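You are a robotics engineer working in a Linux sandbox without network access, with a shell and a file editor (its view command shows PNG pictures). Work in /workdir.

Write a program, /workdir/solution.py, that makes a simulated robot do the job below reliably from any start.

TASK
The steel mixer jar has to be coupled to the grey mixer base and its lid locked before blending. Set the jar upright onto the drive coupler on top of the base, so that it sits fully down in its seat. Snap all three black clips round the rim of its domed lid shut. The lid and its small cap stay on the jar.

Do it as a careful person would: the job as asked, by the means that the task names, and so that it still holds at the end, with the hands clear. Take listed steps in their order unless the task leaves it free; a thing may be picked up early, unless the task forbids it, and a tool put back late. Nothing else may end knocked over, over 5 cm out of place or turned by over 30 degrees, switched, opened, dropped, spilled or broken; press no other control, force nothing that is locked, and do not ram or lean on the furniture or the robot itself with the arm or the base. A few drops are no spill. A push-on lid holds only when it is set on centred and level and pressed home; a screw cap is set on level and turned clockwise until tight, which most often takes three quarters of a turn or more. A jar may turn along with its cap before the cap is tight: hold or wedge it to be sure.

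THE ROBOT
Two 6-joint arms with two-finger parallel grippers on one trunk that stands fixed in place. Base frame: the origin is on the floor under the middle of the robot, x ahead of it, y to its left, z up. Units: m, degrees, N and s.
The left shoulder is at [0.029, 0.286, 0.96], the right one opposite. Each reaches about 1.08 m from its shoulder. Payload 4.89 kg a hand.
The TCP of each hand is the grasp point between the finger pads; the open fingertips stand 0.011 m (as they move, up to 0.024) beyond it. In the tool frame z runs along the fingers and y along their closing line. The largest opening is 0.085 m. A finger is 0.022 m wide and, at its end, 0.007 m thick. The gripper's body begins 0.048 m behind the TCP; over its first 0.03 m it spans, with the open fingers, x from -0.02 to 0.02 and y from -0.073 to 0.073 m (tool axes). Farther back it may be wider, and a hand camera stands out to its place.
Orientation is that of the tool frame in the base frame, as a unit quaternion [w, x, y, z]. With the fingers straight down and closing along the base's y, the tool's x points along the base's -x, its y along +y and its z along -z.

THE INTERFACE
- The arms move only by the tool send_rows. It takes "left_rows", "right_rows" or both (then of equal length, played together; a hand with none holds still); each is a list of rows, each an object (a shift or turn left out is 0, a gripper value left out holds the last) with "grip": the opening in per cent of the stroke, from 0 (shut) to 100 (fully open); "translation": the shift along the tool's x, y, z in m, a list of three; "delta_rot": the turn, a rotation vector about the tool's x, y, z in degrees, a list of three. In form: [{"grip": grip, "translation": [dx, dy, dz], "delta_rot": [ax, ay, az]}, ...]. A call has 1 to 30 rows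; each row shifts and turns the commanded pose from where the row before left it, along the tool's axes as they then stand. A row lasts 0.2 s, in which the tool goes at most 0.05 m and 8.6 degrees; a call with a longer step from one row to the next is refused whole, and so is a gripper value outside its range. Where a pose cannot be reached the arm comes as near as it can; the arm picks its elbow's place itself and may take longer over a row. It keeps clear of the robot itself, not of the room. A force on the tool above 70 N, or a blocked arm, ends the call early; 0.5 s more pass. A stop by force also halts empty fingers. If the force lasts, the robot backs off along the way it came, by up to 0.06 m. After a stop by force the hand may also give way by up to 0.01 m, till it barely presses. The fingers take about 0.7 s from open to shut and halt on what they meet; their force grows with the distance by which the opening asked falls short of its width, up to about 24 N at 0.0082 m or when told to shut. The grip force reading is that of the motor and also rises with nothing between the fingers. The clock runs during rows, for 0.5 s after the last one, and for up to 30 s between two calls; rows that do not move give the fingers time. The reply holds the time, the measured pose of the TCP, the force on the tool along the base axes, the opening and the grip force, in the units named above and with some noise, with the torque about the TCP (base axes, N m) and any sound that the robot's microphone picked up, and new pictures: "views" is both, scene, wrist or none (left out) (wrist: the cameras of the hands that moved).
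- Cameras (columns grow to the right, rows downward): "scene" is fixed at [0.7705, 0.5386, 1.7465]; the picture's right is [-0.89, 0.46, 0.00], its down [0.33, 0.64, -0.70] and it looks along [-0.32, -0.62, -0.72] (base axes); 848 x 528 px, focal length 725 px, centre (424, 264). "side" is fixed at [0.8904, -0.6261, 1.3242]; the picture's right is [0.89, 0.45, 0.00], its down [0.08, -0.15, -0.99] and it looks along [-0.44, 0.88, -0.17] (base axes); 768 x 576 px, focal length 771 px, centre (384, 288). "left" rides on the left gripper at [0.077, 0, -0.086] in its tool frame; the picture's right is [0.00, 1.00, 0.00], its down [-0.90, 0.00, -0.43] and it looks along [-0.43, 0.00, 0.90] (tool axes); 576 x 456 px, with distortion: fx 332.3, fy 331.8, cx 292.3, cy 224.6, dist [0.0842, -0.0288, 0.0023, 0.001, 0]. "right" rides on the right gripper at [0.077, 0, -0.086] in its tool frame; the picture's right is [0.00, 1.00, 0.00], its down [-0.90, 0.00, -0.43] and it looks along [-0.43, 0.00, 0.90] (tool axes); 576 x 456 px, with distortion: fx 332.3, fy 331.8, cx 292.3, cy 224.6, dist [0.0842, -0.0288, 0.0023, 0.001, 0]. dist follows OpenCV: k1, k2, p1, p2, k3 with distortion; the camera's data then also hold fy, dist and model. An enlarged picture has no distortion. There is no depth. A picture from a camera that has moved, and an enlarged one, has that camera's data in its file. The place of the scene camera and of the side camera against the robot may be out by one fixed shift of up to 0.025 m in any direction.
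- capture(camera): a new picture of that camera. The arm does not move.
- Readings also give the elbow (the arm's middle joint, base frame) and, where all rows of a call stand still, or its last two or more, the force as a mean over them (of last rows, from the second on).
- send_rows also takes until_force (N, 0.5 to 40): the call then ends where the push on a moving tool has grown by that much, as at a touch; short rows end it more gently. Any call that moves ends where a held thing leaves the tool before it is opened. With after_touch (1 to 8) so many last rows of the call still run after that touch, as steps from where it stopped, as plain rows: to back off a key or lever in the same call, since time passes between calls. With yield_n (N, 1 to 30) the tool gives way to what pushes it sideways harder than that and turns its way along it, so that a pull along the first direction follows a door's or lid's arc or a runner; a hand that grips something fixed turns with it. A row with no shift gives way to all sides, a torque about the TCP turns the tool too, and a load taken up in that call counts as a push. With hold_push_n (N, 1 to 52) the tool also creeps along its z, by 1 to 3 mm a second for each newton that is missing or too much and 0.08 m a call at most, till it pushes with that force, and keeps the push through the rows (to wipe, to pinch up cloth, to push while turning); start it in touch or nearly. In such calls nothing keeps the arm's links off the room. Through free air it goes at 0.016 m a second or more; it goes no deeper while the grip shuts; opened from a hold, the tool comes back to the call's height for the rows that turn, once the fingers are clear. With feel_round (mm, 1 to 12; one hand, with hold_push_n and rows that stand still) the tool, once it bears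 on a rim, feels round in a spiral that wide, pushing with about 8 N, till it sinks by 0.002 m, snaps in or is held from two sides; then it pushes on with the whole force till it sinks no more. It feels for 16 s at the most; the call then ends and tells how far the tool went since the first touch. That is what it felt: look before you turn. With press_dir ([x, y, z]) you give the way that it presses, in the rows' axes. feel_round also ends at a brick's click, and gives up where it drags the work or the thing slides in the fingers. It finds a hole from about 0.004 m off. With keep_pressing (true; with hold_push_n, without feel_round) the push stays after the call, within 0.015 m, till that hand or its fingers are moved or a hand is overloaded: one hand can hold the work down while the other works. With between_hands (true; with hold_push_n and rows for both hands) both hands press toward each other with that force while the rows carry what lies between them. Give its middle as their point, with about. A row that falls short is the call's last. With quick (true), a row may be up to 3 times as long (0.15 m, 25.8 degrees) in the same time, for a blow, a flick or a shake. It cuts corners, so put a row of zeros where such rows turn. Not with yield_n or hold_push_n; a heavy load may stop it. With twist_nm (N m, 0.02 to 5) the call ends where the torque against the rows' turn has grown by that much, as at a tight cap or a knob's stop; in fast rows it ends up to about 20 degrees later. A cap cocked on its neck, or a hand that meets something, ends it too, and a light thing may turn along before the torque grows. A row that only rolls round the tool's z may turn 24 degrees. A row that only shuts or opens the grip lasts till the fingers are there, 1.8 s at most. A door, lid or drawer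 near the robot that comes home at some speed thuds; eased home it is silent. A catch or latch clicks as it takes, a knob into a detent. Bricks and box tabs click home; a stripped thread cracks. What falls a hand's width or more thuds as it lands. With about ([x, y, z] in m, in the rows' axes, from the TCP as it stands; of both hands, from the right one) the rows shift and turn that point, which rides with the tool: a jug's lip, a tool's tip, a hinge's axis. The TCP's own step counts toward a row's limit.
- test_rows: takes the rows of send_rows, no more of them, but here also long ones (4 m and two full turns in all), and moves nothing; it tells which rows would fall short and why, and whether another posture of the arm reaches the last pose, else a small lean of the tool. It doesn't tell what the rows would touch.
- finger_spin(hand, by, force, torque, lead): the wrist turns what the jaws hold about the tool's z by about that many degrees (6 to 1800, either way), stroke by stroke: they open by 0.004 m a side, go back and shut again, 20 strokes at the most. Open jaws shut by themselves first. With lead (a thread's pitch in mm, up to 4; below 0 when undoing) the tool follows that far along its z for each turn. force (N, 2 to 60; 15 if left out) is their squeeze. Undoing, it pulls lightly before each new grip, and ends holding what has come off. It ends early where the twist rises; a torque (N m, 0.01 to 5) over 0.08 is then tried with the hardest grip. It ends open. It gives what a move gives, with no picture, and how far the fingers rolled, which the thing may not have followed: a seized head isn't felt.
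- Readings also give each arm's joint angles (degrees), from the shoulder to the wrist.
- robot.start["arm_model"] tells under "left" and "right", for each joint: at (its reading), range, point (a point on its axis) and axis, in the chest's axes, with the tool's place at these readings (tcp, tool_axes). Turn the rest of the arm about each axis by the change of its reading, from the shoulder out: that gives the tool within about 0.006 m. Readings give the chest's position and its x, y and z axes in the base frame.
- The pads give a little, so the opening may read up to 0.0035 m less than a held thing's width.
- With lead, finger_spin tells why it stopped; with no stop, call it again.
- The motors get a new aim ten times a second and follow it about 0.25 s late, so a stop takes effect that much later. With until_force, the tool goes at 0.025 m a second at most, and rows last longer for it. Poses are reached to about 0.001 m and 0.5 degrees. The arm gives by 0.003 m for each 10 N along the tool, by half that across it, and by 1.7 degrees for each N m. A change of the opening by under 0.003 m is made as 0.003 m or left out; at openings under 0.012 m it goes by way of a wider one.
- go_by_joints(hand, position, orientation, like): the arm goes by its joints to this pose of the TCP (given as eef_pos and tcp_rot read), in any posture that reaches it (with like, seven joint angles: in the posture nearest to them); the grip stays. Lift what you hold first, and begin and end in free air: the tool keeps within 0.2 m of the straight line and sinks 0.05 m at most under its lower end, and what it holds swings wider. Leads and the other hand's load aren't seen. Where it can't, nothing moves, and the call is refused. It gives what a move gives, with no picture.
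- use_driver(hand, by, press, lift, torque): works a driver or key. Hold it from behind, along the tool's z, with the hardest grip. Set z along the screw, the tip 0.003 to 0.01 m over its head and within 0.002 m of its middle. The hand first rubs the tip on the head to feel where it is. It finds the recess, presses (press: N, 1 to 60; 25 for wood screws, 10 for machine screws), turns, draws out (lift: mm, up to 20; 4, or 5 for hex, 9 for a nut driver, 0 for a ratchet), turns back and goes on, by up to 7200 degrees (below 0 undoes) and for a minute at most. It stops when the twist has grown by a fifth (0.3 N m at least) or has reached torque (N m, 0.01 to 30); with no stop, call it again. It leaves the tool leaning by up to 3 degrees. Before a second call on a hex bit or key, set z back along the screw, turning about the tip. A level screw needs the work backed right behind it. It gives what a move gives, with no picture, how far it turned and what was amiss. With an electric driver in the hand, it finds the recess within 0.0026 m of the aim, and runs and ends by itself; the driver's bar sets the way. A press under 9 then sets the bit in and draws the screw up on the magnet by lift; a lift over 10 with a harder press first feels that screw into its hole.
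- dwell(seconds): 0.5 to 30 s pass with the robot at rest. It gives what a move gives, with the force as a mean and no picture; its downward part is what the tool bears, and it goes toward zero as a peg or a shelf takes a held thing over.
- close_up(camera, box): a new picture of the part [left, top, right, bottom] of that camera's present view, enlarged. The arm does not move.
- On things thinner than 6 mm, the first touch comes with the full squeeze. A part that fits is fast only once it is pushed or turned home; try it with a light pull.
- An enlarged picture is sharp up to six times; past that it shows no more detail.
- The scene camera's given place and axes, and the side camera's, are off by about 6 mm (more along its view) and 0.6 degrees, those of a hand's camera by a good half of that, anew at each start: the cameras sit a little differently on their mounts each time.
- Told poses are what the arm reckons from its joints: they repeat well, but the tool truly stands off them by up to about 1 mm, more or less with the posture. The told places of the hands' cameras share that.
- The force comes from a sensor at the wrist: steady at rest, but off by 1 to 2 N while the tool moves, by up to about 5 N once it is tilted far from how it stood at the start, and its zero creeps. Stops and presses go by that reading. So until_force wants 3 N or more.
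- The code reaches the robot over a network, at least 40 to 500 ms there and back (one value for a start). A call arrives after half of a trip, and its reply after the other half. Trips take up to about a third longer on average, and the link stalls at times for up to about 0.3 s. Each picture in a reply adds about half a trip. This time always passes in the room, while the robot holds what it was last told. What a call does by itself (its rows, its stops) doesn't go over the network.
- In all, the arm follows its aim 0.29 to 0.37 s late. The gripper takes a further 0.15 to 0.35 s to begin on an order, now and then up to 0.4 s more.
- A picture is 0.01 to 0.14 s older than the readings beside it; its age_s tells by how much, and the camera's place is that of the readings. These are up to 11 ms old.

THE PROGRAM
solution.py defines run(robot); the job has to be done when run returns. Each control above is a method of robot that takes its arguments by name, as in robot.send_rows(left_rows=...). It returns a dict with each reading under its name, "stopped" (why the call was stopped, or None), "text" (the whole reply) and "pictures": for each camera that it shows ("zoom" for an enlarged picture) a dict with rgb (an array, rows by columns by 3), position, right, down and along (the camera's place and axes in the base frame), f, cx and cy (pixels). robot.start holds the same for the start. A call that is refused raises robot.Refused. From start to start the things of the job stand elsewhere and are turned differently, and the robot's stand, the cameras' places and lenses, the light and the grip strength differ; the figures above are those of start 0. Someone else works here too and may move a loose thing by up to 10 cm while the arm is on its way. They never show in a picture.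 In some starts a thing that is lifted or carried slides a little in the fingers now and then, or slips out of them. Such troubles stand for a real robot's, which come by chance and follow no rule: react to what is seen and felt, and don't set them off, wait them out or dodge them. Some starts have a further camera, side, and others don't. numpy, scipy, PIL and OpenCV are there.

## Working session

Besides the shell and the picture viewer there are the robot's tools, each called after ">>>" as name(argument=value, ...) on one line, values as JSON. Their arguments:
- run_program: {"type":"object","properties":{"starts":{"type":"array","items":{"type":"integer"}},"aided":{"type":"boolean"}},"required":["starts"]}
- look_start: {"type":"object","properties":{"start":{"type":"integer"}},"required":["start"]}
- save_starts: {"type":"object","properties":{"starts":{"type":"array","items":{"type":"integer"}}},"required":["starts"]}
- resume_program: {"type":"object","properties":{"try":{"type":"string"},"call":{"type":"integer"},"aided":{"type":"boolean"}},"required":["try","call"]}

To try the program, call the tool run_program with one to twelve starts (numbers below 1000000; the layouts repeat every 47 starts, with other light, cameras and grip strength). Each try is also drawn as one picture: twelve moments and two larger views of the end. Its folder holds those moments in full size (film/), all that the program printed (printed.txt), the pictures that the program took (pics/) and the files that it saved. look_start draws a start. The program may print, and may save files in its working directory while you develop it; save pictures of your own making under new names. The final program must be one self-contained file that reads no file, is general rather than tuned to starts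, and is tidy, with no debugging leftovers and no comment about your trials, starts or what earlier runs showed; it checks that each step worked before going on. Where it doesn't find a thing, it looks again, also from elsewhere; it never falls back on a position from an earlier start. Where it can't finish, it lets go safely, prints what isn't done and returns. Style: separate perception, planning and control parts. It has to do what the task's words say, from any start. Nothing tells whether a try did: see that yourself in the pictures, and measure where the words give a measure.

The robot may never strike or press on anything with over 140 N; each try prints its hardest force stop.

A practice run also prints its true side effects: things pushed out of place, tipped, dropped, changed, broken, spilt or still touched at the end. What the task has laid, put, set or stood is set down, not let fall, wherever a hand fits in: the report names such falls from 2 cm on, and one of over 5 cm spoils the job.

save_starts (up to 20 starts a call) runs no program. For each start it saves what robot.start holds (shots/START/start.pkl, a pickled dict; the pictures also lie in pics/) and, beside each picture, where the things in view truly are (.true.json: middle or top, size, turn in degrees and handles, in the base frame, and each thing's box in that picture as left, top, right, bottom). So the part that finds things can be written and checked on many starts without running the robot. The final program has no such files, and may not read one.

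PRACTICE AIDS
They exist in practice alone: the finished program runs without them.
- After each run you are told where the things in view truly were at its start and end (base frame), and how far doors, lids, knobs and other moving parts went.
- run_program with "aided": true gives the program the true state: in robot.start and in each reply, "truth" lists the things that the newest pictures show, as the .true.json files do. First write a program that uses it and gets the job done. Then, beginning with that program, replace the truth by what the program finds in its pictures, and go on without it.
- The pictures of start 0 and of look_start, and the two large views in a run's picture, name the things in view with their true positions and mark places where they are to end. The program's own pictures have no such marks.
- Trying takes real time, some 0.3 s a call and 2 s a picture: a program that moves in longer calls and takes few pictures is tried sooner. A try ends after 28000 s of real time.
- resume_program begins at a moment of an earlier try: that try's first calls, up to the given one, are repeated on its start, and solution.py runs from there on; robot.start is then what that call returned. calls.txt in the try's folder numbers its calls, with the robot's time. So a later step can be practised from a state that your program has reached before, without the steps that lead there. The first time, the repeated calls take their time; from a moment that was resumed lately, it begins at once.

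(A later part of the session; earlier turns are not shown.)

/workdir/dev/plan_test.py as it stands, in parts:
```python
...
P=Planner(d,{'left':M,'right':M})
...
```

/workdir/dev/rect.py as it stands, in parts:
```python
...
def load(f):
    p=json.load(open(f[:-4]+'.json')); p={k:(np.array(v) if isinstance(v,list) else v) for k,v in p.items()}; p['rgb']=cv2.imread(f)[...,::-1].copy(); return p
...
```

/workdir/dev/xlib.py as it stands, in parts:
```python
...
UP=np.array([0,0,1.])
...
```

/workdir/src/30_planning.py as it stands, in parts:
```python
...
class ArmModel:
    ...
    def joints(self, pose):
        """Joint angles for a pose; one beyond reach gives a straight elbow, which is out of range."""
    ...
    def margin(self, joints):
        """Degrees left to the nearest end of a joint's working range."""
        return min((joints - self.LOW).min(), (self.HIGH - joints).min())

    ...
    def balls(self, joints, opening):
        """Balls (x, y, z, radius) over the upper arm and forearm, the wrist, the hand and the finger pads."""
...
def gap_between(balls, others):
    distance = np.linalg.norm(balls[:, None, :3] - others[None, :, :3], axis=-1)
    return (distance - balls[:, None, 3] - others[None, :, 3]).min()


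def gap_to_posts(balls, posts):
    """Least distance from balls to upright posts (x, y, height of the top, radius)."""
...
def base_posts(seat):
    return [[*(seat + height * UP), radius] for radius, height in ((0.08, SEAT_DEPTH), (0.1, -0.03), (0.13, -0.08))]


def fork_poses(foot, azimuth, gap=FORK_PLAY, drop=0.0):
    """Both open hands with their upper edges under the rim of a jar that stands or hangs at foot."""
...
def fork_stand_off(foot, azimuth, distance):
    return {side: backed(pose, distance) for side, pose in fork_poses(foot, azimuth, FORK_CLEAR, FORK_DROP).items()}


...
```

```bash
cd /workdir && cat src/30_planning.py && cat dev/plan_test.py dev/build.sh
```

```text
# ---------------------------------------------------------------------------
# Planning
# ---------------------------------------------------------------------------

OPEN_WIDTH = 0.085
FINGER_HALF_WIDTH = 0.011
TIP_OPEN, TIP_SHUT = 0.011, 0.024   # how far the fingertips stand beyond the TCP

FORK_PITCH = 22.0           # the forks point this far below level, which keeps the wrists off their singularity
FORK_SPREAD = 170.0         # azimuth of the right fork, counted from the left one
FORK_HANDLE_GAP = 60.0      # least azimuth between a fork and the handle
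FORK_WALL = np.sqrt(WALL_RADIUS ** 2 - (OPEN_WIDTH / 2) ** 2)
FORK_RIM = np.sqrt(RIM_RADIUS ** 2 - (OPEN_WIDTH / 2) ** 2)
FORK_PLAY = 0.001           # from the fingertips to the wall while the jar hangs by its rim
FORK_DROP = 0.008           # the forks go in and out this far under the rim
FORK_CLEAR = 0.035          # from the wall to where the forks are clear of the rim
STAND_OFF = 0.15            # a hand waits this far back from what it is about to take
CARRY_HEIGHT = SEAT_DEPTH + 0.02    # of the jar's foot over the seat's floor
PINCH_OPENING = 0.055


class ArmModel:
    """Closed-form kinematics of one arm with its elbow up, and balls that cover its links."""

    LOW = np.array([-150.0, -85.0, 14.0, -60.0, 14.0, -168.0])
    HIGH = np.array([150.0, 105.0, 152.0, 215.0, 165.0, 168.0])

    def __init__(self, start, side):
        model = start["arm_model"][side]
        points, axes = np.array(model["point"]), np.array(model["axis"])
        self.mirror = np.array([1.0, np.sign(points[0, 1]), 1.0])
        self.base = points[0] + start["chest position"]
        self.upper = np.linalg.norm(np.cross(points[3] - points[0], axes[1]))
        self.fore = np.linalg.norm(np.cross(points[4] - points[3], axes[1]))
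        self.offset = abs((points[5] - points[0]) @ axes[1])
        self.wrist = abs((points[6] - points[5]) @ axes[5])
        self.hand = abs((model["tcp"] - points[5]) @ axes[6])

    def joints(self, pose):
        """Joint angles for a pose; one beyond reach gives a straight elbow, which is out of range."""
        x_axis, z_axis = pose[:3, 0] * self.mirror, pose[:3, 2] * self.mirror
        centre = (pose[:3, 3] - self.base) * self.mirror - self.hand * z_axis
        reach = np.sqrt(max(centre[:2] @ centre[:2] - self.offset ** 2, 1e-6))
        heading = atan2(centre[1], centre[0]) + atan2(self.offset, reach)
        ahead, inward = radial(heading), radial(heading - 90.0)
        pitch = atan2(-z_axis @ ahead, -z_axis[2])
        link = slanted(heading, pitch + 90.0)
        out, up = reach - self.wrist * cos(pitch), centre[2] + self.wrist * sin(pitch)
        bend = (out ** 2 + up ** 2 - self.upper ** 2 - self.fore ** 2) / (2 * self.upper * self.fore)
        elbow = np.degrees(np.arccos(np.clip(bend, -1, 1)))
        shoulder = atan2(out, up) - atan2(self.fore * sin(elbow), self.upper + self.fore * cos(elbow))
        swing = np.degrees(np.arccos(np.clip(z_axis @ inward, -1, 1)))
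        roll = atan2(np.cross(link, x_axis) @ z_axis, -link @ x_axis)
        return np.array([-heading, shoulder, elbow, shoulder + elbow - pitch, swing, roll])

    def margin(self, joints):
        """Degrees left to the nearest end of a joint's working range."""
        return min((joints - self.LOW).min(), (self.HIGH - joints).min())

    def forward(self, joints):
        """The TCP's pose, and the corners of the arm from its shoulder to the middle of its wrist."""
        heading, pitch = -joints[0], joints[1] + joints[2] - joints[3]
        inward, link = radial(heading - 90.0), slanted(heading, pitch + 90.0)
        aside = self.offset * inward
        elbow = self.upper * slanted(heading, joints[1])
        wrist = elbow + self.fore * slanted(heading, joints[1] + joints[2])
        corners = np.array([aside, elbow + aside, elbow, wrist, wrist + aside, wrist + aside + self.wrist * link])
        z_axis = cos(joints[4]) * inward - sin(joints[4]) * slanted(heading, pitch)
        x_axis = sin(joints[5]) * np.cross(z_axis, link) - cos(joints[5]) * link
        corners, x_axis, z_axis = self.base + corners * self.mirror, x_axis * self.mirror, z_axis * self.mirror
        return make_pose(x_axis, z_axis, corners[-1] + self.hand * z_axis), corners

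    def balls(self, joints, opening):
        """Balls (x, y, z, radius) over the upper arm and forearm, the wrist, the hand and the finger pads."""
        pose, corners = self.forward(joints)

        def chain(index, count, radius):
            return np.column_stack([np.linspace(corners[index], corners[index + 1], count), np.full(count, radius)])

        gap = opening / 2
        tip = TIP_SHUT - (TIP_SHUT - TIP_OPEN) * (opening / OPEN_WIDTH) ** 2
        hand = [[0, 0, -0.065, 0.028], [0, 0, -0.12, 0.046], [0, 0, -0.16, 0.042], [0, 0, -0.2, 0.046],
                [0, 0, -0.26, 0.055], [0.082, 0, -0.098, 0.027], [-0.042, 0, -0.1, 0.03]]
        pads = []
        for sign in (1, -1):
            hand += [[0, sign * (gap + 0.018), tip - 0.048, 0.018], [0, sign * 0.025, -0.08, 0.025],
                     [0, sign * (0.04 + 0.55 * gap), -0.043 - 0.3 * gap, 0.016],
                     [0, sign * (0.055 + 0.25 * gap), -0.063 - 0.4 * gap, 0.014]]
            pads += [[0, sign * (gap + 0.005), tip - depth, 0.014] for depth in (0.01, 0.028)]
        hand, pads = np.array(hand), np.array(pads)
        for part in (hand, pads):
            part[:, :3] = part[:, :3] @ pose[:3, :3].T + pose[:3, 3]
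        return {"arm": np.vstack([chain(0, 8, 0.062), chain(1, 2, 0.065), chain(2, 8, 0.048)]),
                "wrist": np.vstack([chain(3, 3, 0.055), chain(4, 2, 0.055)]), "hand": hand, "pads": pads}


def gap_between(balls, others):
    distance = np.linalg.norm(balls[:, None, :3] - others[None, :, :3], axis=-1)
    return (distance - balls[:, None, 3] - others[None, :, 3]).min()


def gap_to_posts(balls, posts):
    """Least distance from balls to upright posts (x, y, height of the top, radius)."""
    posts = np.array(posts)
    aside = np.linalg.norm(balls[:, None, :2] - posts[None, :, :2], axis=-1) - posts[None, :, 3]
    above = balls[:, None, 2] - posts[None, :, 2]
    distance = np.hypot(np.maximum(aside, 0), np.maximum(above, 0)) + np.minimum(np.maximum(aside, above), 0)
    return (distance - balls[:, None, 3]).min()


def jar_posts(jar, handle=True, clips=(0, 1, 2)):
    """Posts that cover the jar; with its yaw unknown they cover the handle and clips all round."""
    posts = [[*(jar.foot + height * UP), radius]
             for radius, height in ((0.081, 0.18), (0.068, 0.208), (0.056, 0.228), (0.042, 0.242), (0.028, 0.28))]
    if jar.yaw is None:
        return posts + [[*(jar.foot + 0.205 * UP), 0.115]]
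    posts += [[*jar.point(jar.yaw + CLIP_AZIMUTHS[i], 0.088, 0.203), 0.014] for i in clips]
    return posts + ([[*jar.point(jar.yaw, 0.098, 0.163), 0.017]] if handle else [])


def base_posts(seat):
    return [[*(seat + height * UP), radius] for radius, height in ((0.08, SEAT_DEPTH), (0.1, -0.03), (0.13, -0.08))]


def fork_poses(foot, azimuth, gap=FORK_PLAY, drop=0.0):
    """Both open hands with their upper edges under the rim of a jar that stands or hangs at foot."""
    height = RIM_UNDERSIDE - (FORK_RIM - FORK_WALL - FORK_PLAY) * np.tan(np.radians(FORK_PITCH)) - drop
    poses = {}
    for side, angle in zip(SIDES, (azimuth, azimuth + FORK_SPREAD)):
        x_axis, z_axis = slanted(angle, -FORK_PITCH), -slanted(angle, 90.0 - FORK_PITCH)
        corner = foot + (FORK_WALL + gap) * radial(angle) + height * UP
        poses[side] = make_pose(x_axis, z_axis, corner - FINGER_HALF_WIDTH * x_axis - TIP_OPEN * z_axis)
    return poses


def fork_stand_off(foot, azimuth, distance):
    return {side: backed(pose, distance) for side, pose in fork_poses(foot, azimuth, FORK_CLEAR, FORK_DROP).items()}


def pinch_pose(jar, turn, lean, camera_sign):
    """The hand on the handle, leaning out from the jar, once the jar is turned by so much."""
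    azimuth = jar.yaw + turn
    return make_pose(camera_sign * slanted(azimuth, lean + 90.0), -slanted(azimuth, lean),
                     jar.point(azimuth, *HANDLE_GRASP))


def clip_stroke(jar, azimuth, aside, lean, camera_sign, depth=0.0):
    """Poses in which the edge of the shut fingertips rides a clip's back from open to shut, and leaves it."""
    push = -slanted(azimuth, 75.0)
    z_axis = -slanted(azimuth + aside, lean)
    leading = unit(push - (push @ z_axis) * z_axis)
    arc = [0.022 * np.array([cos(angle), sin(angle)]) for angle in np.arange(45.0, -46.0, -15.0)]
    track = [(0.045, 0.055), (0.018, 0.026), *arc, (0.0125 - depth, -0.018), (0.03, -0.012), (0.055, 0.015)]
    return [make_pose(camera_sign * leading, z_axis,
                      jar.point(azimuth, CLIP_HINGE[0] + out, CLIP_HINGE[1] + up)
                      - FINGER_HALF_WIDTH * leading - TIP_SHUT * z_axis) for out, up in track]


@dataclass(frozen=True)
class Carry:
    """Azimuths of the left fork where the jar is taken up and where it is set down."""
    take: float
    put: float


class Planner:
    """Finds reachable, clear poses and paths from what is known of the jar and the seat."""

    MAST = [[-0.08, 0.0, 1.7, 0.05]]
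    HEAD = np.array([[-0.02, 0.0, 1.57, 0.11]])

    def __init__(self, start, mounts):
        self.arms = {side: ArmModel(start, side) for side in SIDES}
        self.mounts = mounts
        self.jar = None
        self.seat = None

    def park(self, side):
        base = self.arms[side].base
        return make_pose(-radial(0.0), -UP, base + [0.28, 0.12 * np.sign(base[1]), 0.46])

    def posts(self, **parts):
        return ((jar_posts(self.jar, **parts) if self.jar else [])
                + (base_posts(self.seat) if self.seat is not None else []))

    def clearance(self, side, joints, opening, posts, others=None, pads=True):
        """Least distance from the arm to the posts, to the other arm's balls and to the robot itself."""
        parts = self.arms[side].balls(joints, opening)
        balls = np.vstack([part for name, part in parts.items() if pads or name != "pads"])
        gaps = [gap_to_posts(balls, posts + self.MAST), gap_between(balls, self.HEAD),
                gap_between(parts["hand"], parts["arm"]), gap_between(parts["wrist"], parts["arm"][:7])]
        return min(gaps + ([] if others is None else [gap_between(balls, others)]))

    def feasible(self, side, poses, opening, posts, room, pads=True):
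        """Whether the arm can pass through the poses without a joint running out, keeping that much room."""
        arm = self.arms[side]
        path = []
        for pose in poses:
            path.append(arm.joints(pose))
            if arm.margin(path[-1]) < 0 or len(path) > 1 and np.abs(path[-1] - path[-2]).max() > 90:
                return False
        return all(self.clearance(side, joints, opening, posts, pads=pads) > room for joints in path)

    def transit(self, side, poses, openings, goal):
        """Poses of a free move to the goal, even in the joints, by way of higher places where need be."""
        arm, other = self.arms[side], SIDES[1 - SIDES.index(side)]
        others = np.vstack(list(self.arms[other].balls(self.arms[other].joints(poses[other]), openings[other]).values()))
        posts = self.posts()
        first, last, park = arm.joints(poses[side]), arm.joints(goal), arm.joints(self.park(side))

        def room(joints):
            return self.clearance(side, joints, openings[side], posts, others)

        def lowest(joints):
            return arm.forward(joints)[0][2, 3]

        def ways_out(pose, joints):
            options = [arm.joints(shifted(backed(pose, 0.05), rise * UP)) for rise in (0.05, 0.15)]
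            options += [joints + share * np.append(park[:5] - joints[:5], 0.0) for share in (0.3, 0.6, 1.0)]
            return [[]] + [[option] for option in options if arm.margin(option) > 0]

        def sampled(corners):
            legs = [np.linspace(a, b, int(np.abs(b - a).max() / 2.0) + 2)[1:] for a, b in zip(corners, corners[1:])]
            return np.vstack(legs)

        least = min(0.04, room(first) - 0.005, room(last) - 0.005)
        floor = min(COUNTER_HEIGHT + 0.35, lowest(first), lowest(last)) - 0.01
        routes = [[first, *out, *back, last] for out in ways_out(poses[side], first) for back in ways_out(goal, last)]
        for route in sorted(routes, key=lambda route: np.linalg.norm(np.diff(route, axis=0), axis=1).sum()):
            path = sampled(route)
            if all(room(joints) > least and lowest(joints) > floor for joints in path):
                return [arm.forward(joints)[0] for joints in path[:-1]] + [goal]
        return None

    def viewpoint(self, side, target, distance, tilt=0.0, aside=0.0, roll=0.0):
        """A hand pose whose camera looks down on the target, tilted from the arm's own direction plus aside.

        The view is bent toward the arm as far as reach demands, and the wrist is turned as near to roll as it goes.
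        """
        arm, posts = self.arms[side], self.posts()
        toward = arm.base - target
        home = atan2(toward[1], toward[0])
        for share in np.linspace(0.0, 1.0, 9):
            away = unit((1 - share) * slanted(home + aside, tilt) + share * slanted(home, 50.0))
            options = []
            for spin in np.arange(0.0, 360.0, 15.0):
                right = unit(np.cross(radial(spin), away))
                along = -cos(5.0) * away + sin(5.0) * np.cross(-away, right)
                pose = make_pose(right, along, target + distance * away) @ np.linalg.inv(self.mounts[side])
                joints = arm.joints(pose)
                if arm.margin(joints) > 3 and abs(joints[4] - 90) < 60:
                    options.append((abs(joints[5] - roll), spin, pose))
            for _, _, pose in sorted(options):
                if self.feasible(side, [pose], OPEN_WIDTH, posts, 0.03):
                    return pose
        return None

    def press(self, jar, azimuth, posts, depth=0.0):
        """The arm and stroke for the clip at this azimuth, as nearly head-on as an arm can reach."""
        options = [(abs(aside) + abs(lean - 50.0), aside, lean)
                   for aside in np.arange(-75.0, 76.0, 15.0) for lean in (40.0, 50.0, 60.0, 70.0)]
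        for _, aside, lean in sorted(options):
            found = []
            for side, arm in self.arms.items():
                for camera_sign in (-1, 1):
                    stroke = clip_stroke(jar, azimuth, aside, lean, camera_sign, depth)
                    corners = [stroke[i] for i in (0, 1, 5, -3, -1)]
                    if self.feasible(side, corners, 0.0, posts, 0.006, pads=False):
                        found.append((min(arm.margin(arm.joints(pose)) for pose in corners), side, camera_sign, stroke))
            if found:
                _, side, _, stroke = max(found)
                return side, stroke
        return None

    def workable_yaws(self):
        """For each 5 degrees of the seated jar's yaw, whether all three clips can be reached with room to spare."""
        seated, azimuths = Jar(self.seat, 0.0), np.arange(0.0, 360.0, 5.0)
        posts = jar_posts(seated, handle=False, clips=())
        reached = np.array([self.press(seated, azimuth, posts) is not None for azimuth in azimuths])
        reached = reached & np.roll(reached, 1) & np.roll(reached, -1)
        return np.all([np.roll(reached, -round(clip / 5.0)) for clip in CLIP_AZIMUTHS], axis=0)

    def fork_azimuths(self, foot, rise, stand_off):
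        """Azimuths from which both forks reach a jar at foot, lift it and get in and out."""
        posts, found = base_posts(self.seat), []
        for azimuth in np.arange(55.0, 131.0, 2.5):
            stages = [fork_stand_off(foot, azimuth, stand_off), fork_poses(foot, azimuth, 0.0, FORK_DROP),
                      fork_poses(foot + rise * UP, azimuth)]
            if all(self.feasible(side, [stage[side] for stage in stages], OPEN_WIDTH, posts, 0.02) for side in SIDES):
                found.append(azimuth)
        return np.array(found)

    def carry(self, jar, workable):
        """How far to turn the jar first (0 if it can be taken as it stands) and the carry that follows."""
        takes = self.fork_azimuths(jar.foot, max(self.seat[2] + CARRY_HEIGHT - jar.foot[2], 0.0), STAND_OFF)
        puts = self.fork_azimuths(self.seat, CARRY_HEIGHT, 0.01)
        if not len(takes) or not len(puts):
            return None
        take, put = np.meshgrid(takes, puts)
        cost = np.abs(take - put) + 2 * np.abs(put - puts.mean()) + np.abs(take - takes.mean())

        def best(yaw):
            handle = yaw - take
            gap = np.minimum(np.abs(wrap(handle)), np.abs(wrap(handle - FORK_SPREAD)))
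            fits = (gap >= FORK_HANDLE_GAP) & workable[np.round((put + handle) / 5.0).astype(int) % len(workable)]
            fits &= np.abs(take - put) <= 25.0
            choice = np.argmin(np.where(fits, cost, np.inf))
            return Carry(take.flat[choice], put.flat[choice]) if fits.any() else None

        if best(jar.yaw):
            return 0.0, best(jar.yaw)
        for spare in (15.0, 8.0, 0.0):
            for turn in sorted(np.arange(-180.0, 180.0, 5.0), key=abs):
                if all(best(jar.yaw + turn + error) for error in (-spare, 0.0, spare)):
                    return turn, best(jar.yaw + turn)
        return None

    def swing(self, jar, turn):
        """The arm and poses that turn the jar by its handle, all the way or as far as one grasp can."""
        for part in (turn, 0.7 * turn, 0.4 * turn):
            turns = np.linspace(0.0, part, int(abs(part) / 3.0) + 2)
            posts = jar_posts(jar, handle=False)
            for lean in (25.0, 35.0, 15.0, 50.0, 60.0):
                found = []
                for side, arm in self.arms.items():
                    for camera_sign in (1, -1):
                        poses = [pinch_pose(jar, angle, lean, camera_sign) for angle in turns]
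                        path = [backed(poses[0], STAND_OFF), *poses, backed(poses[-1], STAND_OFF)]
                        if (self.feasible(side, poses[:1], PINCH_OPENING, posts, 0.002, pads=False)
                                and self.feasible(side, path, PINCH_OPENING, base_posts(self.seat), 0.02)):
                            found.append((min(arm.margin(arm.joints(pose)) for pose in path), side, camera_sign, poses))
                if found:
                    _, side, _, poses = max(found)
                    return side, poses
        return None
import pickle,time,json,glob
exec(''.join(open(f).read() for f in sorted(glob.glob('/workdir/src/[0-3]*.py'))))
np.set_printoptions(precision=1,suppress=True,linewidth=150)
d=pickle.load(open('/workdir/shots/0/start.pkl','rb'))
M=make_pose([0,1,0],unit(np.array([-0.4316,0,0.902])),[0.077,0,-0.086])
P=Planner(d,{'left':M,'right':M})
if __name__=='__main__':
    for s in SIDES:
        T=make_pose(unit(np.array([-1,0.3,0])),-UP,[0.5,0.1,1.3]); print(np.abs(P.arms[s].forward(P.arms[s].joints(T))[0]-T).max(), P.arms[s].joints(P.park(s)))
    for seat in ([0.8,0.2,1.08],[0.8,0.1,1.08],[0.7,0.1,1.08],[0.7,0.2,1.08]):
        P.seat=np.array(seat); t=time.time(); w=P.workable_yaws(); print(seat,'workable',(np.where(w)[0]*5).tolist(),time.time()-t)
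        print('   puts',P.fork_azimuths(P.seat,CARRY_HEIGHT,0.01)[[0,-1]])
        for xy in ([seat[0]-0.34,0.2],[seat[0]-0.33,-0.25],[seat[0]-0.25,0.0],[seat[0]-0.17,seat[1]-0.1]):
            res=[]
            for yaw in range(0,360,20):
                jar=Jar(np.array([*xy,0.9]),float(yaw)); c=P.carry(jar,w)
                if c is None: res.append('X'); continue
                if c[0]==0: res.append('0'); continue
                sw=P.swing(jar,c[0]); res.append('%d%s'%(c[0],'!' if sw is None else sw[0][0]+('' if len(sw[1])==int(abs(c[0])/3)+2 else '~')))
            print('   ',np.array(xy)*100,P.fork_azimuths(jar.foot,0.216,STAND_OFF)[[0,-1]],' '.join(res))
#!/bin/bash
cd /workdir; cat src/[0-9]*.py "$@" > solution.py
```

```bash
cd /workdir && cat dev/xlib.py dev/rect.py dev/mont.py && cat dev/x3.py dev/x4.py
```

```text
import numpy as np, cv2
from scipy.spatial.transform import Rotation as Rot
np.set_printoptions(precision=4, suppress=True, linewidth=160)
UP=np.array([0,0,1.])
def pose(R,p):
    T=np.eye(4); T[:3,:3]=R; T[:3,3]=p; return T
def radial(a): return np.array([np.cos(np.radians(a)),np.sin(np.radians(a)),0])
def tool(az,lean,flip=False):
    """tool leaning out toward azimuth az by lean from straight down; camera outside unless flip"""
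    e=radial(az); l=np.radians(lean)
    z=-UP*np.cos(l)-e*np.sin(l); x=e*np.cos(l)-UP*np.sin(l)
    if flip: x=-x
    return np.column_stack([x,np.cross(z,x),z])
class Arm:
    def __init__(s,robot,side):
        s.robot=robot; s.side=side; s.read(robot.start); s.cmd=s.T.copy()
    def read(s,r):
        s.r=r; k=s.side+'_'
        if k+'eef_pos' not in r: return
        q=r[k+'tcp_rot']; s.T=pose(Rot.from_quat([q[1],q[2],q[3],q[0]]).as_matrix(),r[k+'eef_pos'])
        s.F=np.array(r[k+'wrist_force']); s.M=np.array(r[k+'wrist_torque']); s.open=r[k+'opening']; s.q=r[k+'joint angles']; s.gf=r[k+'grip_force']
    def show(s,tag=''):
        d=np.linalg.inv(s.cmd)@s.T
        print(tag,s.side,'t',s.r.get('time_s'),'p',s.T[:3,3],'err',(s.T[:3,3]-s.cmd[:3,3])*1000,'rot',np.degrees(Rot.from_matrix(d[:3,:3]).as_rotvec()).round(2),'F',s.F,'M',s.M,'open',s.open,s.gf,'q',s.q,'stop',s.r['stopped'],{k:v for k,v in s.r.items() if 'sound' in k or 'heard' in k})
    def rows(s,Ts,grip=None):
        out=[];A=s.cmd
        for B in Ts:
            d=np.linalg.inv(A)@B
            r={'translation':d[:3,3].tolist(),'delta_rot':np.degrees(Rot.from_matrix(d[:3,:3]).as_rotvec()).tolist()}
            if grip is not None: r['grip']=grip
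            out.append(r);A=B
        return out
    def path(s,Ts,grip=None,**kw):
        for i in range(0,len(Ts),30):
            c=Ts[i:i+30]; k=dict(kw)
            if i+30<len(Ts): k.pop('views',None)
            r=s.robot.send_rows(**{s.side+'_rows':s.rows(c,grip)},**k)
            s.read(r); s.cmd=c[-1].copy()
            if r['stopped']: s.cmd=s.T.copy(); break
        return r
    def line(s,B,step=0.04,turn=8,A=None):
        A=s.cmd if A is None else A
        rv=Rot.from_matrix(A[:3,:3].T@B[:3,:3]).as_rotvec()
        n=int(max(1,np.ceil(np.linalg.norm(B[:3,3]-A[:3,3])/step),np.ceil(np.degrees(np.linalg.norm(rv))/turn)))
        return [pose(A[:3,:3]@Rot.from_rotvec(rv*t).as_matrix(),A[:3,3]+(B[:3,3]-A[:3,3])*t) for t in np.arange(1,n+1)/n]
    def go(s,B,step=0.04,turn=8,grip=None,**kw): return s.path(s.line(B,step,turn),grip,**kw)
    def shift(s,d,step=0.04,**kw):
        B=s.cmd.copy(); B[:3,3]+=d; return s.go(B,step,**kw)
    def grip(s,g,**kw): return s.path([s.cmd],g,**kw)
def thing(r,name):
    return [t for t in r.get('truth',[]) if t['name']==name]
def jar_truth(robot,tag=''):
    r=robot.capture(camera='scene')
    for n in ('steel mixer jar','domed lid'):
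        for t in thing(r,n): print('   ',tag,n,t['centre'],t['yaw'],t['tilt'],t['foot_top_z'])
    print('    clips',[t['now'] for t in thing(r,'lid clip')])
    return r
class Kin:
    def __init__(s,start,side):
        m=start['arm_model'][side]; k=[0,1,3,4,5,6]; c=np.array(start['chest position'])
        s.at=np.array(m['at'])[k]; s.lim=np.array(m['range'])[k]; s.pt=np.array(m['point'])[k]+c
        s.ax=np.array(m['axis'])[k]; s.ax/=np.linalg.norm(s.ax,axis=1)[:,None]
        s.home=pose(Rot.from_matrix(np.array(m['tool_axes']).T).as_matrix(),np.array(m['tcp'])+c)
    def fk(s,q):
        R=np.eye(3);t=np.zeros(3);P=[];A=[]
        for a,p,d in zip(s.ax,s.pt,np.radians(q-s.at)):
            P.append(R@p+t);A.append(R@a)
            K=np.array([[0,-a[2],a[1]],[a[2],0,-a[0]],[-a[1],a[0],0]]); E=np.eye(3)+np.sin(d)*K+(1-np.cos(d))*K@K
            t=R@(p-E@p)+t;R=R@E
        return pose(R,t)@s.home,np.array(P),np.array(A)
    def ik(s,T,q,it=60):
        q=np.array(q,float)
        for _ in range(it):
            F,P,A=s.fk(q)
            e=np.r_[T[:3,3]-F[:3,3],0.3*Rot.from_matrix(T[:3,:3]@F[:3,:3].T).as_rotvec()]
            if np.linalg.norm(e)<2e-4: return q
            J=np.vstack([np.cross(A,F[:3,3]-P).T,0.3*A.T])
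            d=np.degrees(J.T@np.linalg.solve(J@J.T+1e-5*np.eye(6),e))
            q=np.clip(q+d/max(1,np.abs(d).max()/20),s.lim[:,0],s.lim[:,1])
        return None
    def all(s,T,n=40):
        rng=np.random.default_rng(0);out=[]
        for _ in range(n):
            q=s.ik(T,rng.uniform(s.lim[:,0],s.lim[:,1]))
            if q is not None and all(np.abs(q-o).max()>3 for o in out): out.append(q)
        return out
CAMP=np.array([0.077,0,-0.086]); CAMR=np.array([[0,1,0],[-0.902,0,-0.4316],[-0.4316,0,0.902]]).T
def view(C,P,down):
    a=np.array(P,float)-C; a/=np.linalg.norm(a); r=np.cross(down,a); r/=np.linalg.norm(r)
    R=Rot.from_matrix(np.column_stack([r,np.cross(a,r),a])@CAMR.T).as_matrix()
    return pose(R,C-R@CAMP)
def quat(T):
    q=Rot.from_matrix(T[:3,:3]).as_quat(); return [q[3],q[0],q[1],q[2]]
def jgo(A,T,like=None):
    kw={} if like is None else {'like':[float(v) for v in np.insert(like,2,0)]}
    r=A.robot.go_by_joints(hand=A.side,position=T[:3,3].tolist(),orientation=[float(v) for v in quat(T)],**kw); A.read(r); A.cmd=T.copy(); return r
def both(L,R,TL,TR,grip=None,**kw):
    for i in range(0,len(TL),30):
        k=dict(kw)
        if i+30<len(TL): k.pop('views',None)
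        r=L.robot.send_rows(left_rows=L.rows(TL[i:i+30],grip),right_rows=R.rows(TR[i:i+30],grip),**k)
        L.read(r);R.read(r);L.cmd=TL[i:i+30][-1].copy();R.cmd=TR[i:i+30][-1].copy()
        if r['stopped']: L.cmd=L.T.copy();R.cmd=R.T.copy();break
    return r
def interp(A,B,t):
    rv=Rot.from_matrix(A[:3,:3].T@B[:3,:3]).as_rotvec()
    return pose(A[:3,:3]@Rot.from_rotvec(rv*t).as_matrix(),A[:3,3]+(B[:3,3]-A[:3,3])*t)
def bgo(L,R,A,B,step=0.04,turn=8,**kw):
    n=max(len(L.line(A,step,turn)),len(R.line(B,step,turn)))
    ts=np.arange(1,n+1)/n
    return both(L,R,[interp(L.cmd,A,t) for t in ts],[interp(R.cmd,B,t) for t in ts],**kw)
def fork(c,az,x,z,pitch=30,flip=True):
    """pose with the upper fingertip corners at radial x, height z"""
    Rm=tool(az,90-pitch,flip); upx=Rm[:,0]*np.sign(Rm[2,0])
    return pose(Rm,c+x*radial(az)+z*UP-0.011*upx-0.011*Rm[:,2])
import json,cv2,numpy as np
def load(f):
    p=json.load(open(f[:-4]+'.json')); p={k:(np.array(v) if isinstance(v,list) else v) for k,v in p.items()}; p['rgb']=cv2.imread(f)[...,::-1].copy(); return p
def proj(p,X):
    d=X-p['position']; z=d@p['along']; x=d@p['right']/z; y=d@p['down']/z
    if 'dist' in p:
        k1,k2,p1,p2,k3=p['dist']; r2=x*x+y*y; g=1+k1*r2+k2*r2**2+k3*r2**3
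        x,y=x*g+2*p1*x*y+p2*(r2+2*x*x),y*g+p1*(r2+2*y*y)+2*p2*x*y
    return np.stack([p['f']*x+p['cx'],p.get('fy',p['f'])*y+p['cy']],-1)
def rect(p,o,u,v,ur,vr,res,grid=0.01,gamma=0.6):
    us=np.arange(ur[0],ur[1],res); vs=np.arange(vr[1],vr[0],-res)
    X=np.array(o)+us[None,:,None]*np.array(u)+vs[:,None,None]*np.array(v)
    q=(proj(p,X)-0.5).astype(np.float32)
    im=cv2.remap(p['rgb'][...,::-1],q[...,0],q[...,1],cv2.INTER_CUBIC)
    im=(255*(im/255.)**gamma).astype(np.uint8)
    if grid:
        o2=im.copy()
        for a in np.arange(np.ceil(ur[0]/grid),ur[1]/grid):
            x=int(round((a*grid-ur[0])/res)); cv2.line(o2,(x,0),(x,im.shape[0]),(0,0,255),1); cv2.putText(im,'%d'%round(a*grid*1000),(x+1,12),0,0.38,(255,0,0),1);cv2.putText(o2,'%d'%round(a*grid*1000),(x+1,12),0,0.38,(255,0,0),1)
        for a in np.arange(np.ceil(vr[0]/grid),vr[1]/grid):
            y=int(round((vr[1]-a*grid)/res)); cv2.line(o2,(0,y),(im.shape[1],y),(0,0,255),1); cv2.putText(im,'%d'%round(a*grid*1000),(1,y-1),0,0.38,(255,0,0),1);cv2.putText(o2,'%d'%round(a*grid*1000),(1,y-1),0,0.38,(255,0,0),1)
        im=cv2.addWeighted(im,0.65,o2,0.35,0)
    return im
import sys,cv2,numpy as np
def mont(ims,cols,w=None,out='dev/a.png',gamma=1,labels=None):
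    ims=[cv2.imread(i) if isinstance(i,str) else i for i in ims]
    w=w or ims[0].shape[1]; h=int(w*ims[0].shape[0]/ims[0].shape[1])
    ims=[(255*(cv2.resize(i,(w,h),interpolation=cv2.INTER_AREA)/255.)**gamma).astype(np.uint8) for i in ims]
    if labels:
        for i,l in zip(ims,labels): cv2.putText(i,str(l),(4,16),0,0.5,(0,0,255),1)
    while len(ims)%cols: ims.append(np.zeros_like(ims[0]))
    cv2.imwrite(out,np.vstack([np.hstack(ims[i:i+cols]) for i in range(0,len(ims),cols)]))
if __name__=='__main__':
    mont(sys.argv[3:],int(sys.argv[1]),int(sys.argv[2]))
def run(robot):
    L=Arm(robot,'left');R=Arm(robot,'right')
    lid=thing(robot.start,'domed lid')[0]; c=np.array(lid['centre']); c[2]=0.9; yaw=lid['yaw']
    seat=np.array(thing(robot.start,'mixer jar seat')[0]['top'])
    aL,aR=92,252
    def at(c,x,z,step=0.04,**kw):
        r=bgo(L,R,fork(c,aL,x,z),fork(c,aR,x,z),step,**kw); L.show('x%.4f z%.4f'%(x,z+c[2])); R.show('                 '); return r
    at(c,0.15,0.35)
    at(c,0.10,0.145)
    at(c,0.062,0.145,0.01)
    for x in (0.056,0.054,0.052): at(c,x,0.145,0.004)
    jar_truth(robot)
    for z in (0.15,0.153,0.156,0.159,0.165,0.2): at(c,0.052,z,0.006)
    jar_truth(robot); robot.capture(camera='side');robot.capture(camera='left');robot.capture(camera='right')
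    at(c,0.052,0.155+0.18+0.05,0.02); jar_truth(robot)
    at(seat,0.052,0.155+0.05,0.02); jar_truth(robot);robot.capture(camera='side');robot.capture(camera='left');robot.capture(camera='right')
    for z in (0.02,0.014,0.01,0.007,0.004,0.001,-0.002,-0.005,-0.01):
        at(seat,0.052,0.155+z,0.005); jar_truth(robot)
    at(seat,0.1,0.145,0.01); jar_truth(robot); robot.capture(camera='side')
def run(robot):
    L=Arm(robot,'left');R=Arm(robot,'right')
    lid=thing(robot.start,'domed lid')[0]; c=np.array(lid['centre']); c[2]=0.9; yaw=lid['yaw']
    seat=np.array(thing(robot.start,'mixer jar seat')[0]['top'])
    bgo(L,R,pose(tool(180,0),[0.4,0.3,1.42]),pose(tool(180,0),[0.4,-0.3,1.42]),views='wrist')
    R.go(pose(tool(180,75),[0.45,-0.35,1.45]),views='wrist')
    R.go(pose(tool(180,0),[0.35,-0.45,1.42]))
    P=c+0.175*UP
    L.go(view(P+[0,0,0.3],P,[1,0,0.]),views='wrist'); robot.close_up(camera='left',box=[142,106,442,344])
    P=seat
    L.go(view(P+[-0.12,0.05,0.33],P,[1,0,0.]),views='wrist'); robot.close_up(camera='left',box=[202,154,382,296])
```

```bash
cd /workdir && ls runs/007_start3/pics/*.png && python3 dev/mont.py 3 576 runs/007_start3/pics/001_left.png runs/007_start3/pics/001_right.png runs/007_start3/pics/005_left.png runs/007_start3/pics/007_zoom.png runs/007_start3/pics/008_left.png runs/007_start3/pics/009_zoom.png; cat shots/3/pics/000_scene.true.json | head -c 3500
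```

```text
runs/007_start3/pics/000_left.png
runs/007_start3/pics/000_right.png
runs/007_start3/pics/000_scene.png
runs/007_start3/pics/000_side.png
runs/007_start3/pics/001_left.png
runs/007_start3/pics/001_right.png
runs/007_start3/pics/002_right.png
runs/007_start3/pics/005_left.png
runs/007_start3/pics/007_zoom.png
runs/007_start3/pics/008_left.png
runs/007_start3/pics/009_zoom.png
{"time_s": 0.0, "things": [{"name": "steel mixer jar", "centre": [0.378, 0.145, 0.986], "size": [0.192, 0.16, 0.171], "yaw": 11.0, "tilt": 0, "foot_top_z": [0.9, 1.071], "handles": [[0.462, 0.162, 1.003]], "box": [273, 305, 415, 468]}, {"name": "mixer jar seat", "top": [0.7, 0.15, 1.08], "size": [0.113, 0.113], "yaw": -90.0}, {"name": "lid clip", "centre": [0.284, 0.162, 1.094], "handles": [[0.27, 0.166, 1.1]], "moves": "turns", "axis": [0.25, 0.97, 0.0], "pivot": [0.291, 0.161, 1.086], "now": 95.0, "shut_open": [0.0, 95.0], "box": [351, 396, 372, 424]}, {"name": "lid clip", "centre": [0.387, 0.066, 1.094], "handles": [[0.391, 0.051, 1.1]], "moves": "turns", "axis": [-0.95, -0.31, 0.0], "pivot": [0.384, 0.072, 1.086], "now": 95.0, "shut_open": [0.0, 95.0], "box": [380, 287, 405, 313]}, {"name": "lid clip", "centre": [0.418, 0.199, 1.094], "handles": [[0.428, 0.21, 1.1]], "moves": "turns", "axis": [0.72, -0.7, 0.0], "pivot": [0.413, 0.195, 1.086], "now": 95.0, "shut_open": [0.0, 95.0], "box": [256, 323, 287, 342]}, {"name": "small feed cap", "centre": [0.362, 0.142, 1.165], "size": [0.052, 0.052, 0.027], "yaw": 11.0, "tilt": 0, "foot_top_z": [1.152, 1.179], "box": [311, 287, 362, 329]}, {"name": "domed lid", "centre": [0.362, 0.142, 1.111], "size": [0.16, 0.16, 0.098], "yaw": 11.0, "tilt": 0, "foot_top_z": [1.062, 1.16], "box": [272, 292, 415, 419]}]}
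```

View /workdir/dev/a.png

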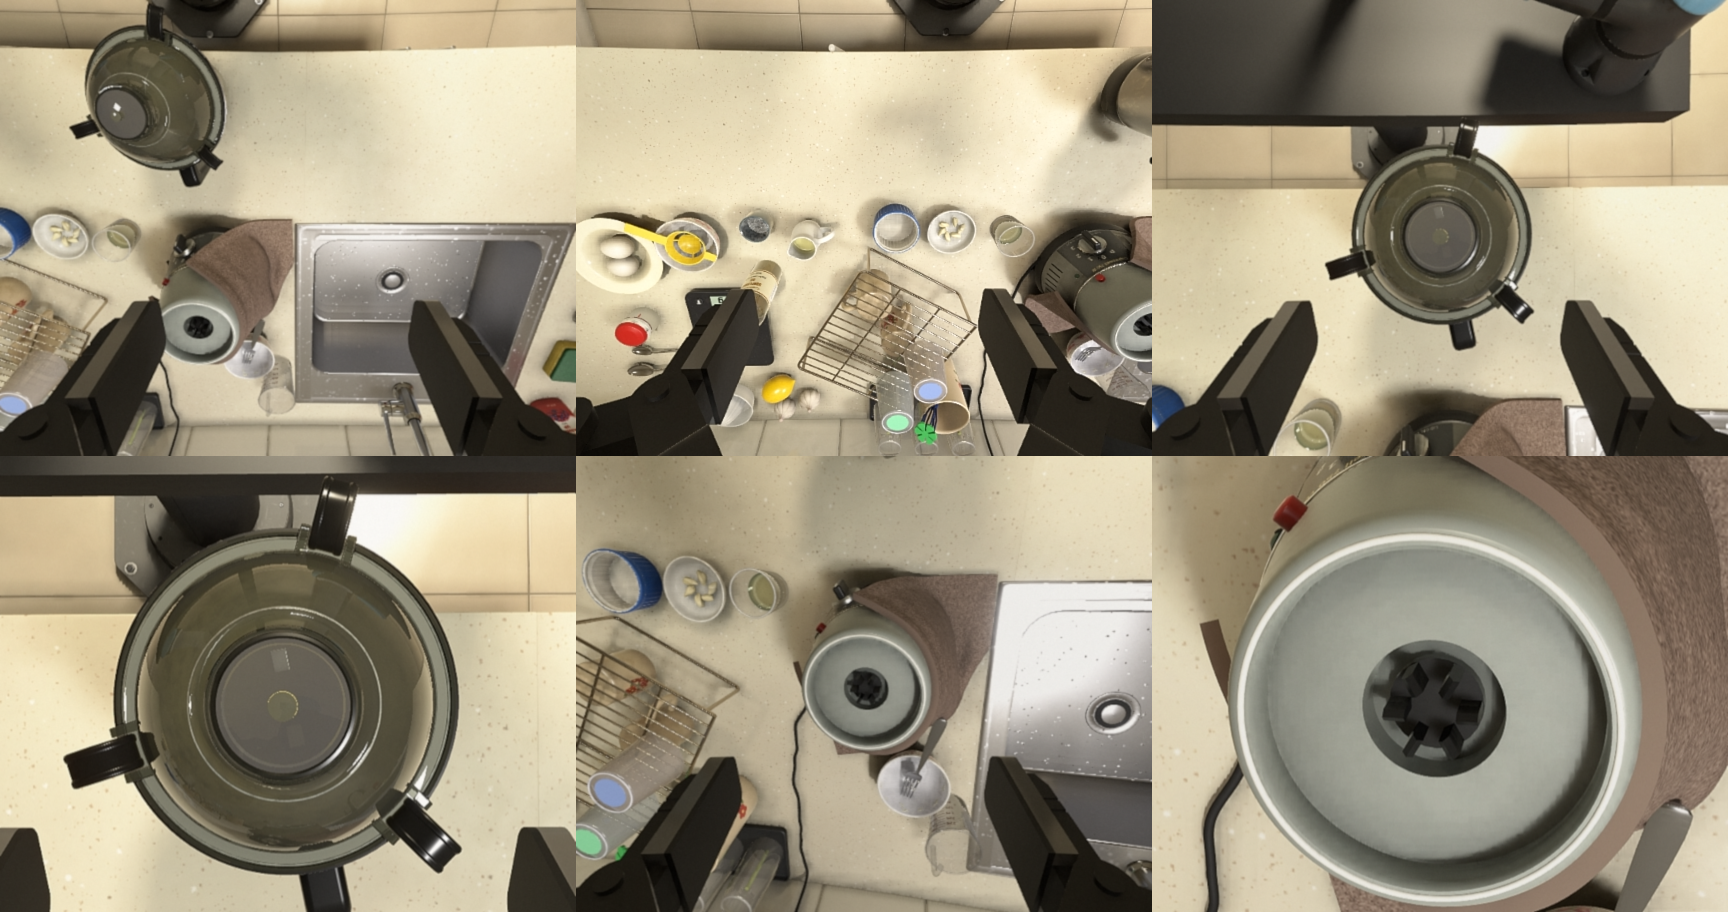

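```bash
cd /workdir && cat > dev/plan_dbg.py <<'E'
from plan_test import *
def why(side,poses,opening,posts):
    arm=P.arms[side]; out=[]
    J=[arm.joints(p) for p in poses]
    for k,j in enumerate(J):
        if arm.margin(j)<0: out.append('lim%d:j%d=%d'%(k,np.argmin(np.minimum(j-arm.LOW,arm.HIGH-j)),j[np.argmin(np.minimum(j-arm.LOW,arm.HIGH-j))]))
        if k and np.abs(j-J[k-1]).max()>90: out.append('jump%d'%k)
        parts=arm.balls(j,opening)
        for n,b in parts.items():
            for i,p in enumerate(posts):
                g=gap_to_posts(b,[p])
                if g<0.02: out.append('%d%s/p%d=%d'%(k,n,i,g*1000))
        for n,g in (('self',gap_between(parts['hand'],parts['arm'])),('wself',gap_between(parts['wrist'],parts['arm'][:7]))):
            if g<0.02: out.append('%d%s=%d'%(k,n,g*1000))
    return out
for seat,xy in (([0.7,0.1,1.08],[0.45,0.0]),([0.7,0.1,1.08],[0.53,0.0]),([0.7,0.1,1.08],[0.36,0.1])):
    P.seat=np.array(seat); foot=np.array([*xy,0.9]); print(seat,xy)
    for az in np.arange(55,131,10.):
        st=[fork_stand_off(foot,az,STAND_OFF),fork_poses(foot,az,0,FORK_DROP),fork_poses(foot+0.216*UP,az)]
        print(az,{s:why(s,[x[s] for x in st],OPEN_WIDTH,base_posts(P.seat)) for s in SIDES})
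E
cd dev && python3 plan_dbg.py; python3 - <<'E'
import json,glob,numpy as np
for n in range(30):
    T={}
    for f in glob.glob(f'/workdir/shots/{n}/pics/*.true.json'):
        for t in json.load(open(f))['things']: T[t['name']]=t
    s=np.array(T['mixer jar seat']['top']); c=np.array(T['domed lid']['centre'])
    print(n,s[:2],c[:2],(c-s)[:2].round(3),round(np.linalg.norm((c-s)[:2]),3),T['domed lid']['yaw'])
E
```

```text
[0.7, 0.1, 1.08] [0.45, 0.0]
55.0 {'left': ['0hand/p0=7', '0pads/p0=7', '1hand/p1=12', '1hand/p2=16'], 'right': ['lim0:j1=-92', 'lim1:j3=217', 'jump1', 'lim2:j5=170']}
65.0 {'left': [], 'right': ['jump1']}
75.0 {'left': [], 'right': ['jump1']}
85.0 {'left': [], 'right': ['jump1']}
95.0 {'left': [], 'right': []}
105.0 {'left': ['jump1'], 'right': []}
115.0 {'left': ['jump1'], 'right': []}
125.0 {'left': ['jump1'], 'right': []}
[0.7, 0.1, 1.08] [0.53, 0.0]
55.0 {'left': ['0hand/p0=6', '0pads/p0=-13', '1wrist/p0=14', '1hand/p0=-44', '1hand/p1=-40', '1hand/p2=9', '1pads/p0=7', '1pads/p1=-12'], 'right': ['lim0:j2=158', 'lim1:j5=168', 'lim2:j5=168']}
65.0 {'left': ['0pads/p0=7', '1hand/p0=-39', '1hand/p1=-17', '1hand/p2=9', '1pads/p0=7', '1pads/p1=-12'], 'right': ['jump1']}
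75.0 {'left': ['1hand/p0=-21', '1hand/p1=-13', '1hand/p2=11', '1pads/p0=13', '1pads/p1=-6'], 'right': ['jump1']}
85.0 {'left': ['1hand/p0=1', '1hand/p1=-13', '1pads/p1=3'], 'right': ['jump1']}
95.0 {'left': ['1hand/p1=1', '1pads/p1=16'], 'right': []}
105.0 {'left': ['jump1'], 'right': []}
115.0 {'left': ['jump1'], 'right': []}
125.0 {'left': ['jump1'], 'right': []}
[0.7, 0.1, 1.08] [0.36, 0.1]
55.0 {'left': [], 'right': ['lim0:j5=-176', 'lim1:j5=-178', 'lim2:j5=-178']}
65.0 {'left': [], 'right': ['lim0:j2=160', '0wself=14', 'lim1:j5=173', 'lim2:j5=173']}
75.0 {'left': [], 'right': ['jump1']}
85.0 {'left': [], 'right': ['jump1']}
95.0 {'left': [], 'right': ['jump1']}
105.0 {'left': ['0self=12'], 'right': ['jump1']}
115.0 {'left': ['0self=-9', 'lim1:j2=153'], 'right': []}
125.0 {'left': ['lim0:j0=-151', '0self=-11', 'lim1:j2=159', 'jump1', '1wself=17'], 'right': []}
0 [0.8 0.1] [0.48 0.06] [-0.32 -0.04] 0.322 23.0
1 [0.7  0.15] [ 0.407 -0.091] [-0.293 -0.241] 0.379 -159.0
2 [0.7 0.1] [0.401 0.115] [-0.299  0.015] 0.299 75.0
3 [0.7  0.15] [0.362 0.142] [-0.338 -0.008] 0.338 11.0
4 [0.75 0.15] [ 0.496 -0.073] [-0.254 -0.223] 0.338 108.0
5 [0.8  0.15] [ 0.471 -0.24 ] [-0.329 -0.39 ] 0.51 -76.0
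6 [0.8 0.2] [ 0.512 -0.162] [-0.288 -0.362] 0.463 138.0
7 [0.8 0.2] [ 0.488 -0.137] [-0.312 -0.337] 0.459 108.0
8 [0.75 0.15] [ 0.434 -0.071] [-0.316 -0.221] 0.386 47.0
9 [0.75 0.15] [0.465 0.041] [-0.285 -0.109] 0.305 -93.0
10 [0.8  0.15] [ 0.471 -0.23 ] [-0.329 -0.38 ] 0.503 5.0
11 [0.7  0.15] [ 0.439 -0.179] [-0.261 -0.329] 0.42 114.0
12 [0.8 0.2] [0.48  0.045] [-0.32  -0.155] 0.356 95.0
13 [0.75 0.15] [ 0.445 -0.217] [-0.305 -0.367] 0.477 24.0
14 [0.8 0.1] [0.534 0.103] [-0.266  0.003] 0.266 151.0
15 [0.7  0.15] [ 0.401 -0.137] [-0.299 -0.287] 0.414 -116.0
16 [0.75 0.2 ] [0.44  0.133] [-0.31  -0.067] 0.317 93.0
17 [0.8 0.1] [0.523 0.122] [-0.277  0.022] 0.278 70.0
18 [0.75 0.2 ] [0.502 0.193] [-0.248 -0.007] 0.248 113.0
19 [0.7 0.2] [0.419 0.013] [-0.281 -0.187] 0.338 -12.0
20 [0.75 0.1 ] [ 0.488 -0.047] [-0.262 -0.147] 0.3 -82.0
21 [0.8  0.15] [ 0.545 -0.245] [-0.255 -0.395] 0.47 -163.0
22 [0.75 0.15] [0.492 0.07 ] [-0.258 -0.08 ] 0.27 8.0
23 [0.75 0.1 ] [ 0.493 -0.03 ] [-0.257 -0.13 ] 0.288 89.0
24 [0.7 0.1] [0.428 0.032] [-0.272 -0.068] 0.28 27.0
25 [0.75 0.2 ] [0.463 0.005] [-0.287 -0.195] 0.347 -173.0
26 [0.7 0.2] [ 0.408 -0.023] [-0.292 -0.223] 0.367 128.0
27 [0.8  0.15] [0.547 0.01 ] [-0.253 -0.14 ] 0.289 -102.0
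28 [0.8 0.1] [ 0.512 -0.118] [-0.288 -0.218] 0.361 73.0
29 [0.75 0.15] [ 0.445 -0.064] [-0.305 -0.214] 0.373 60.0
```

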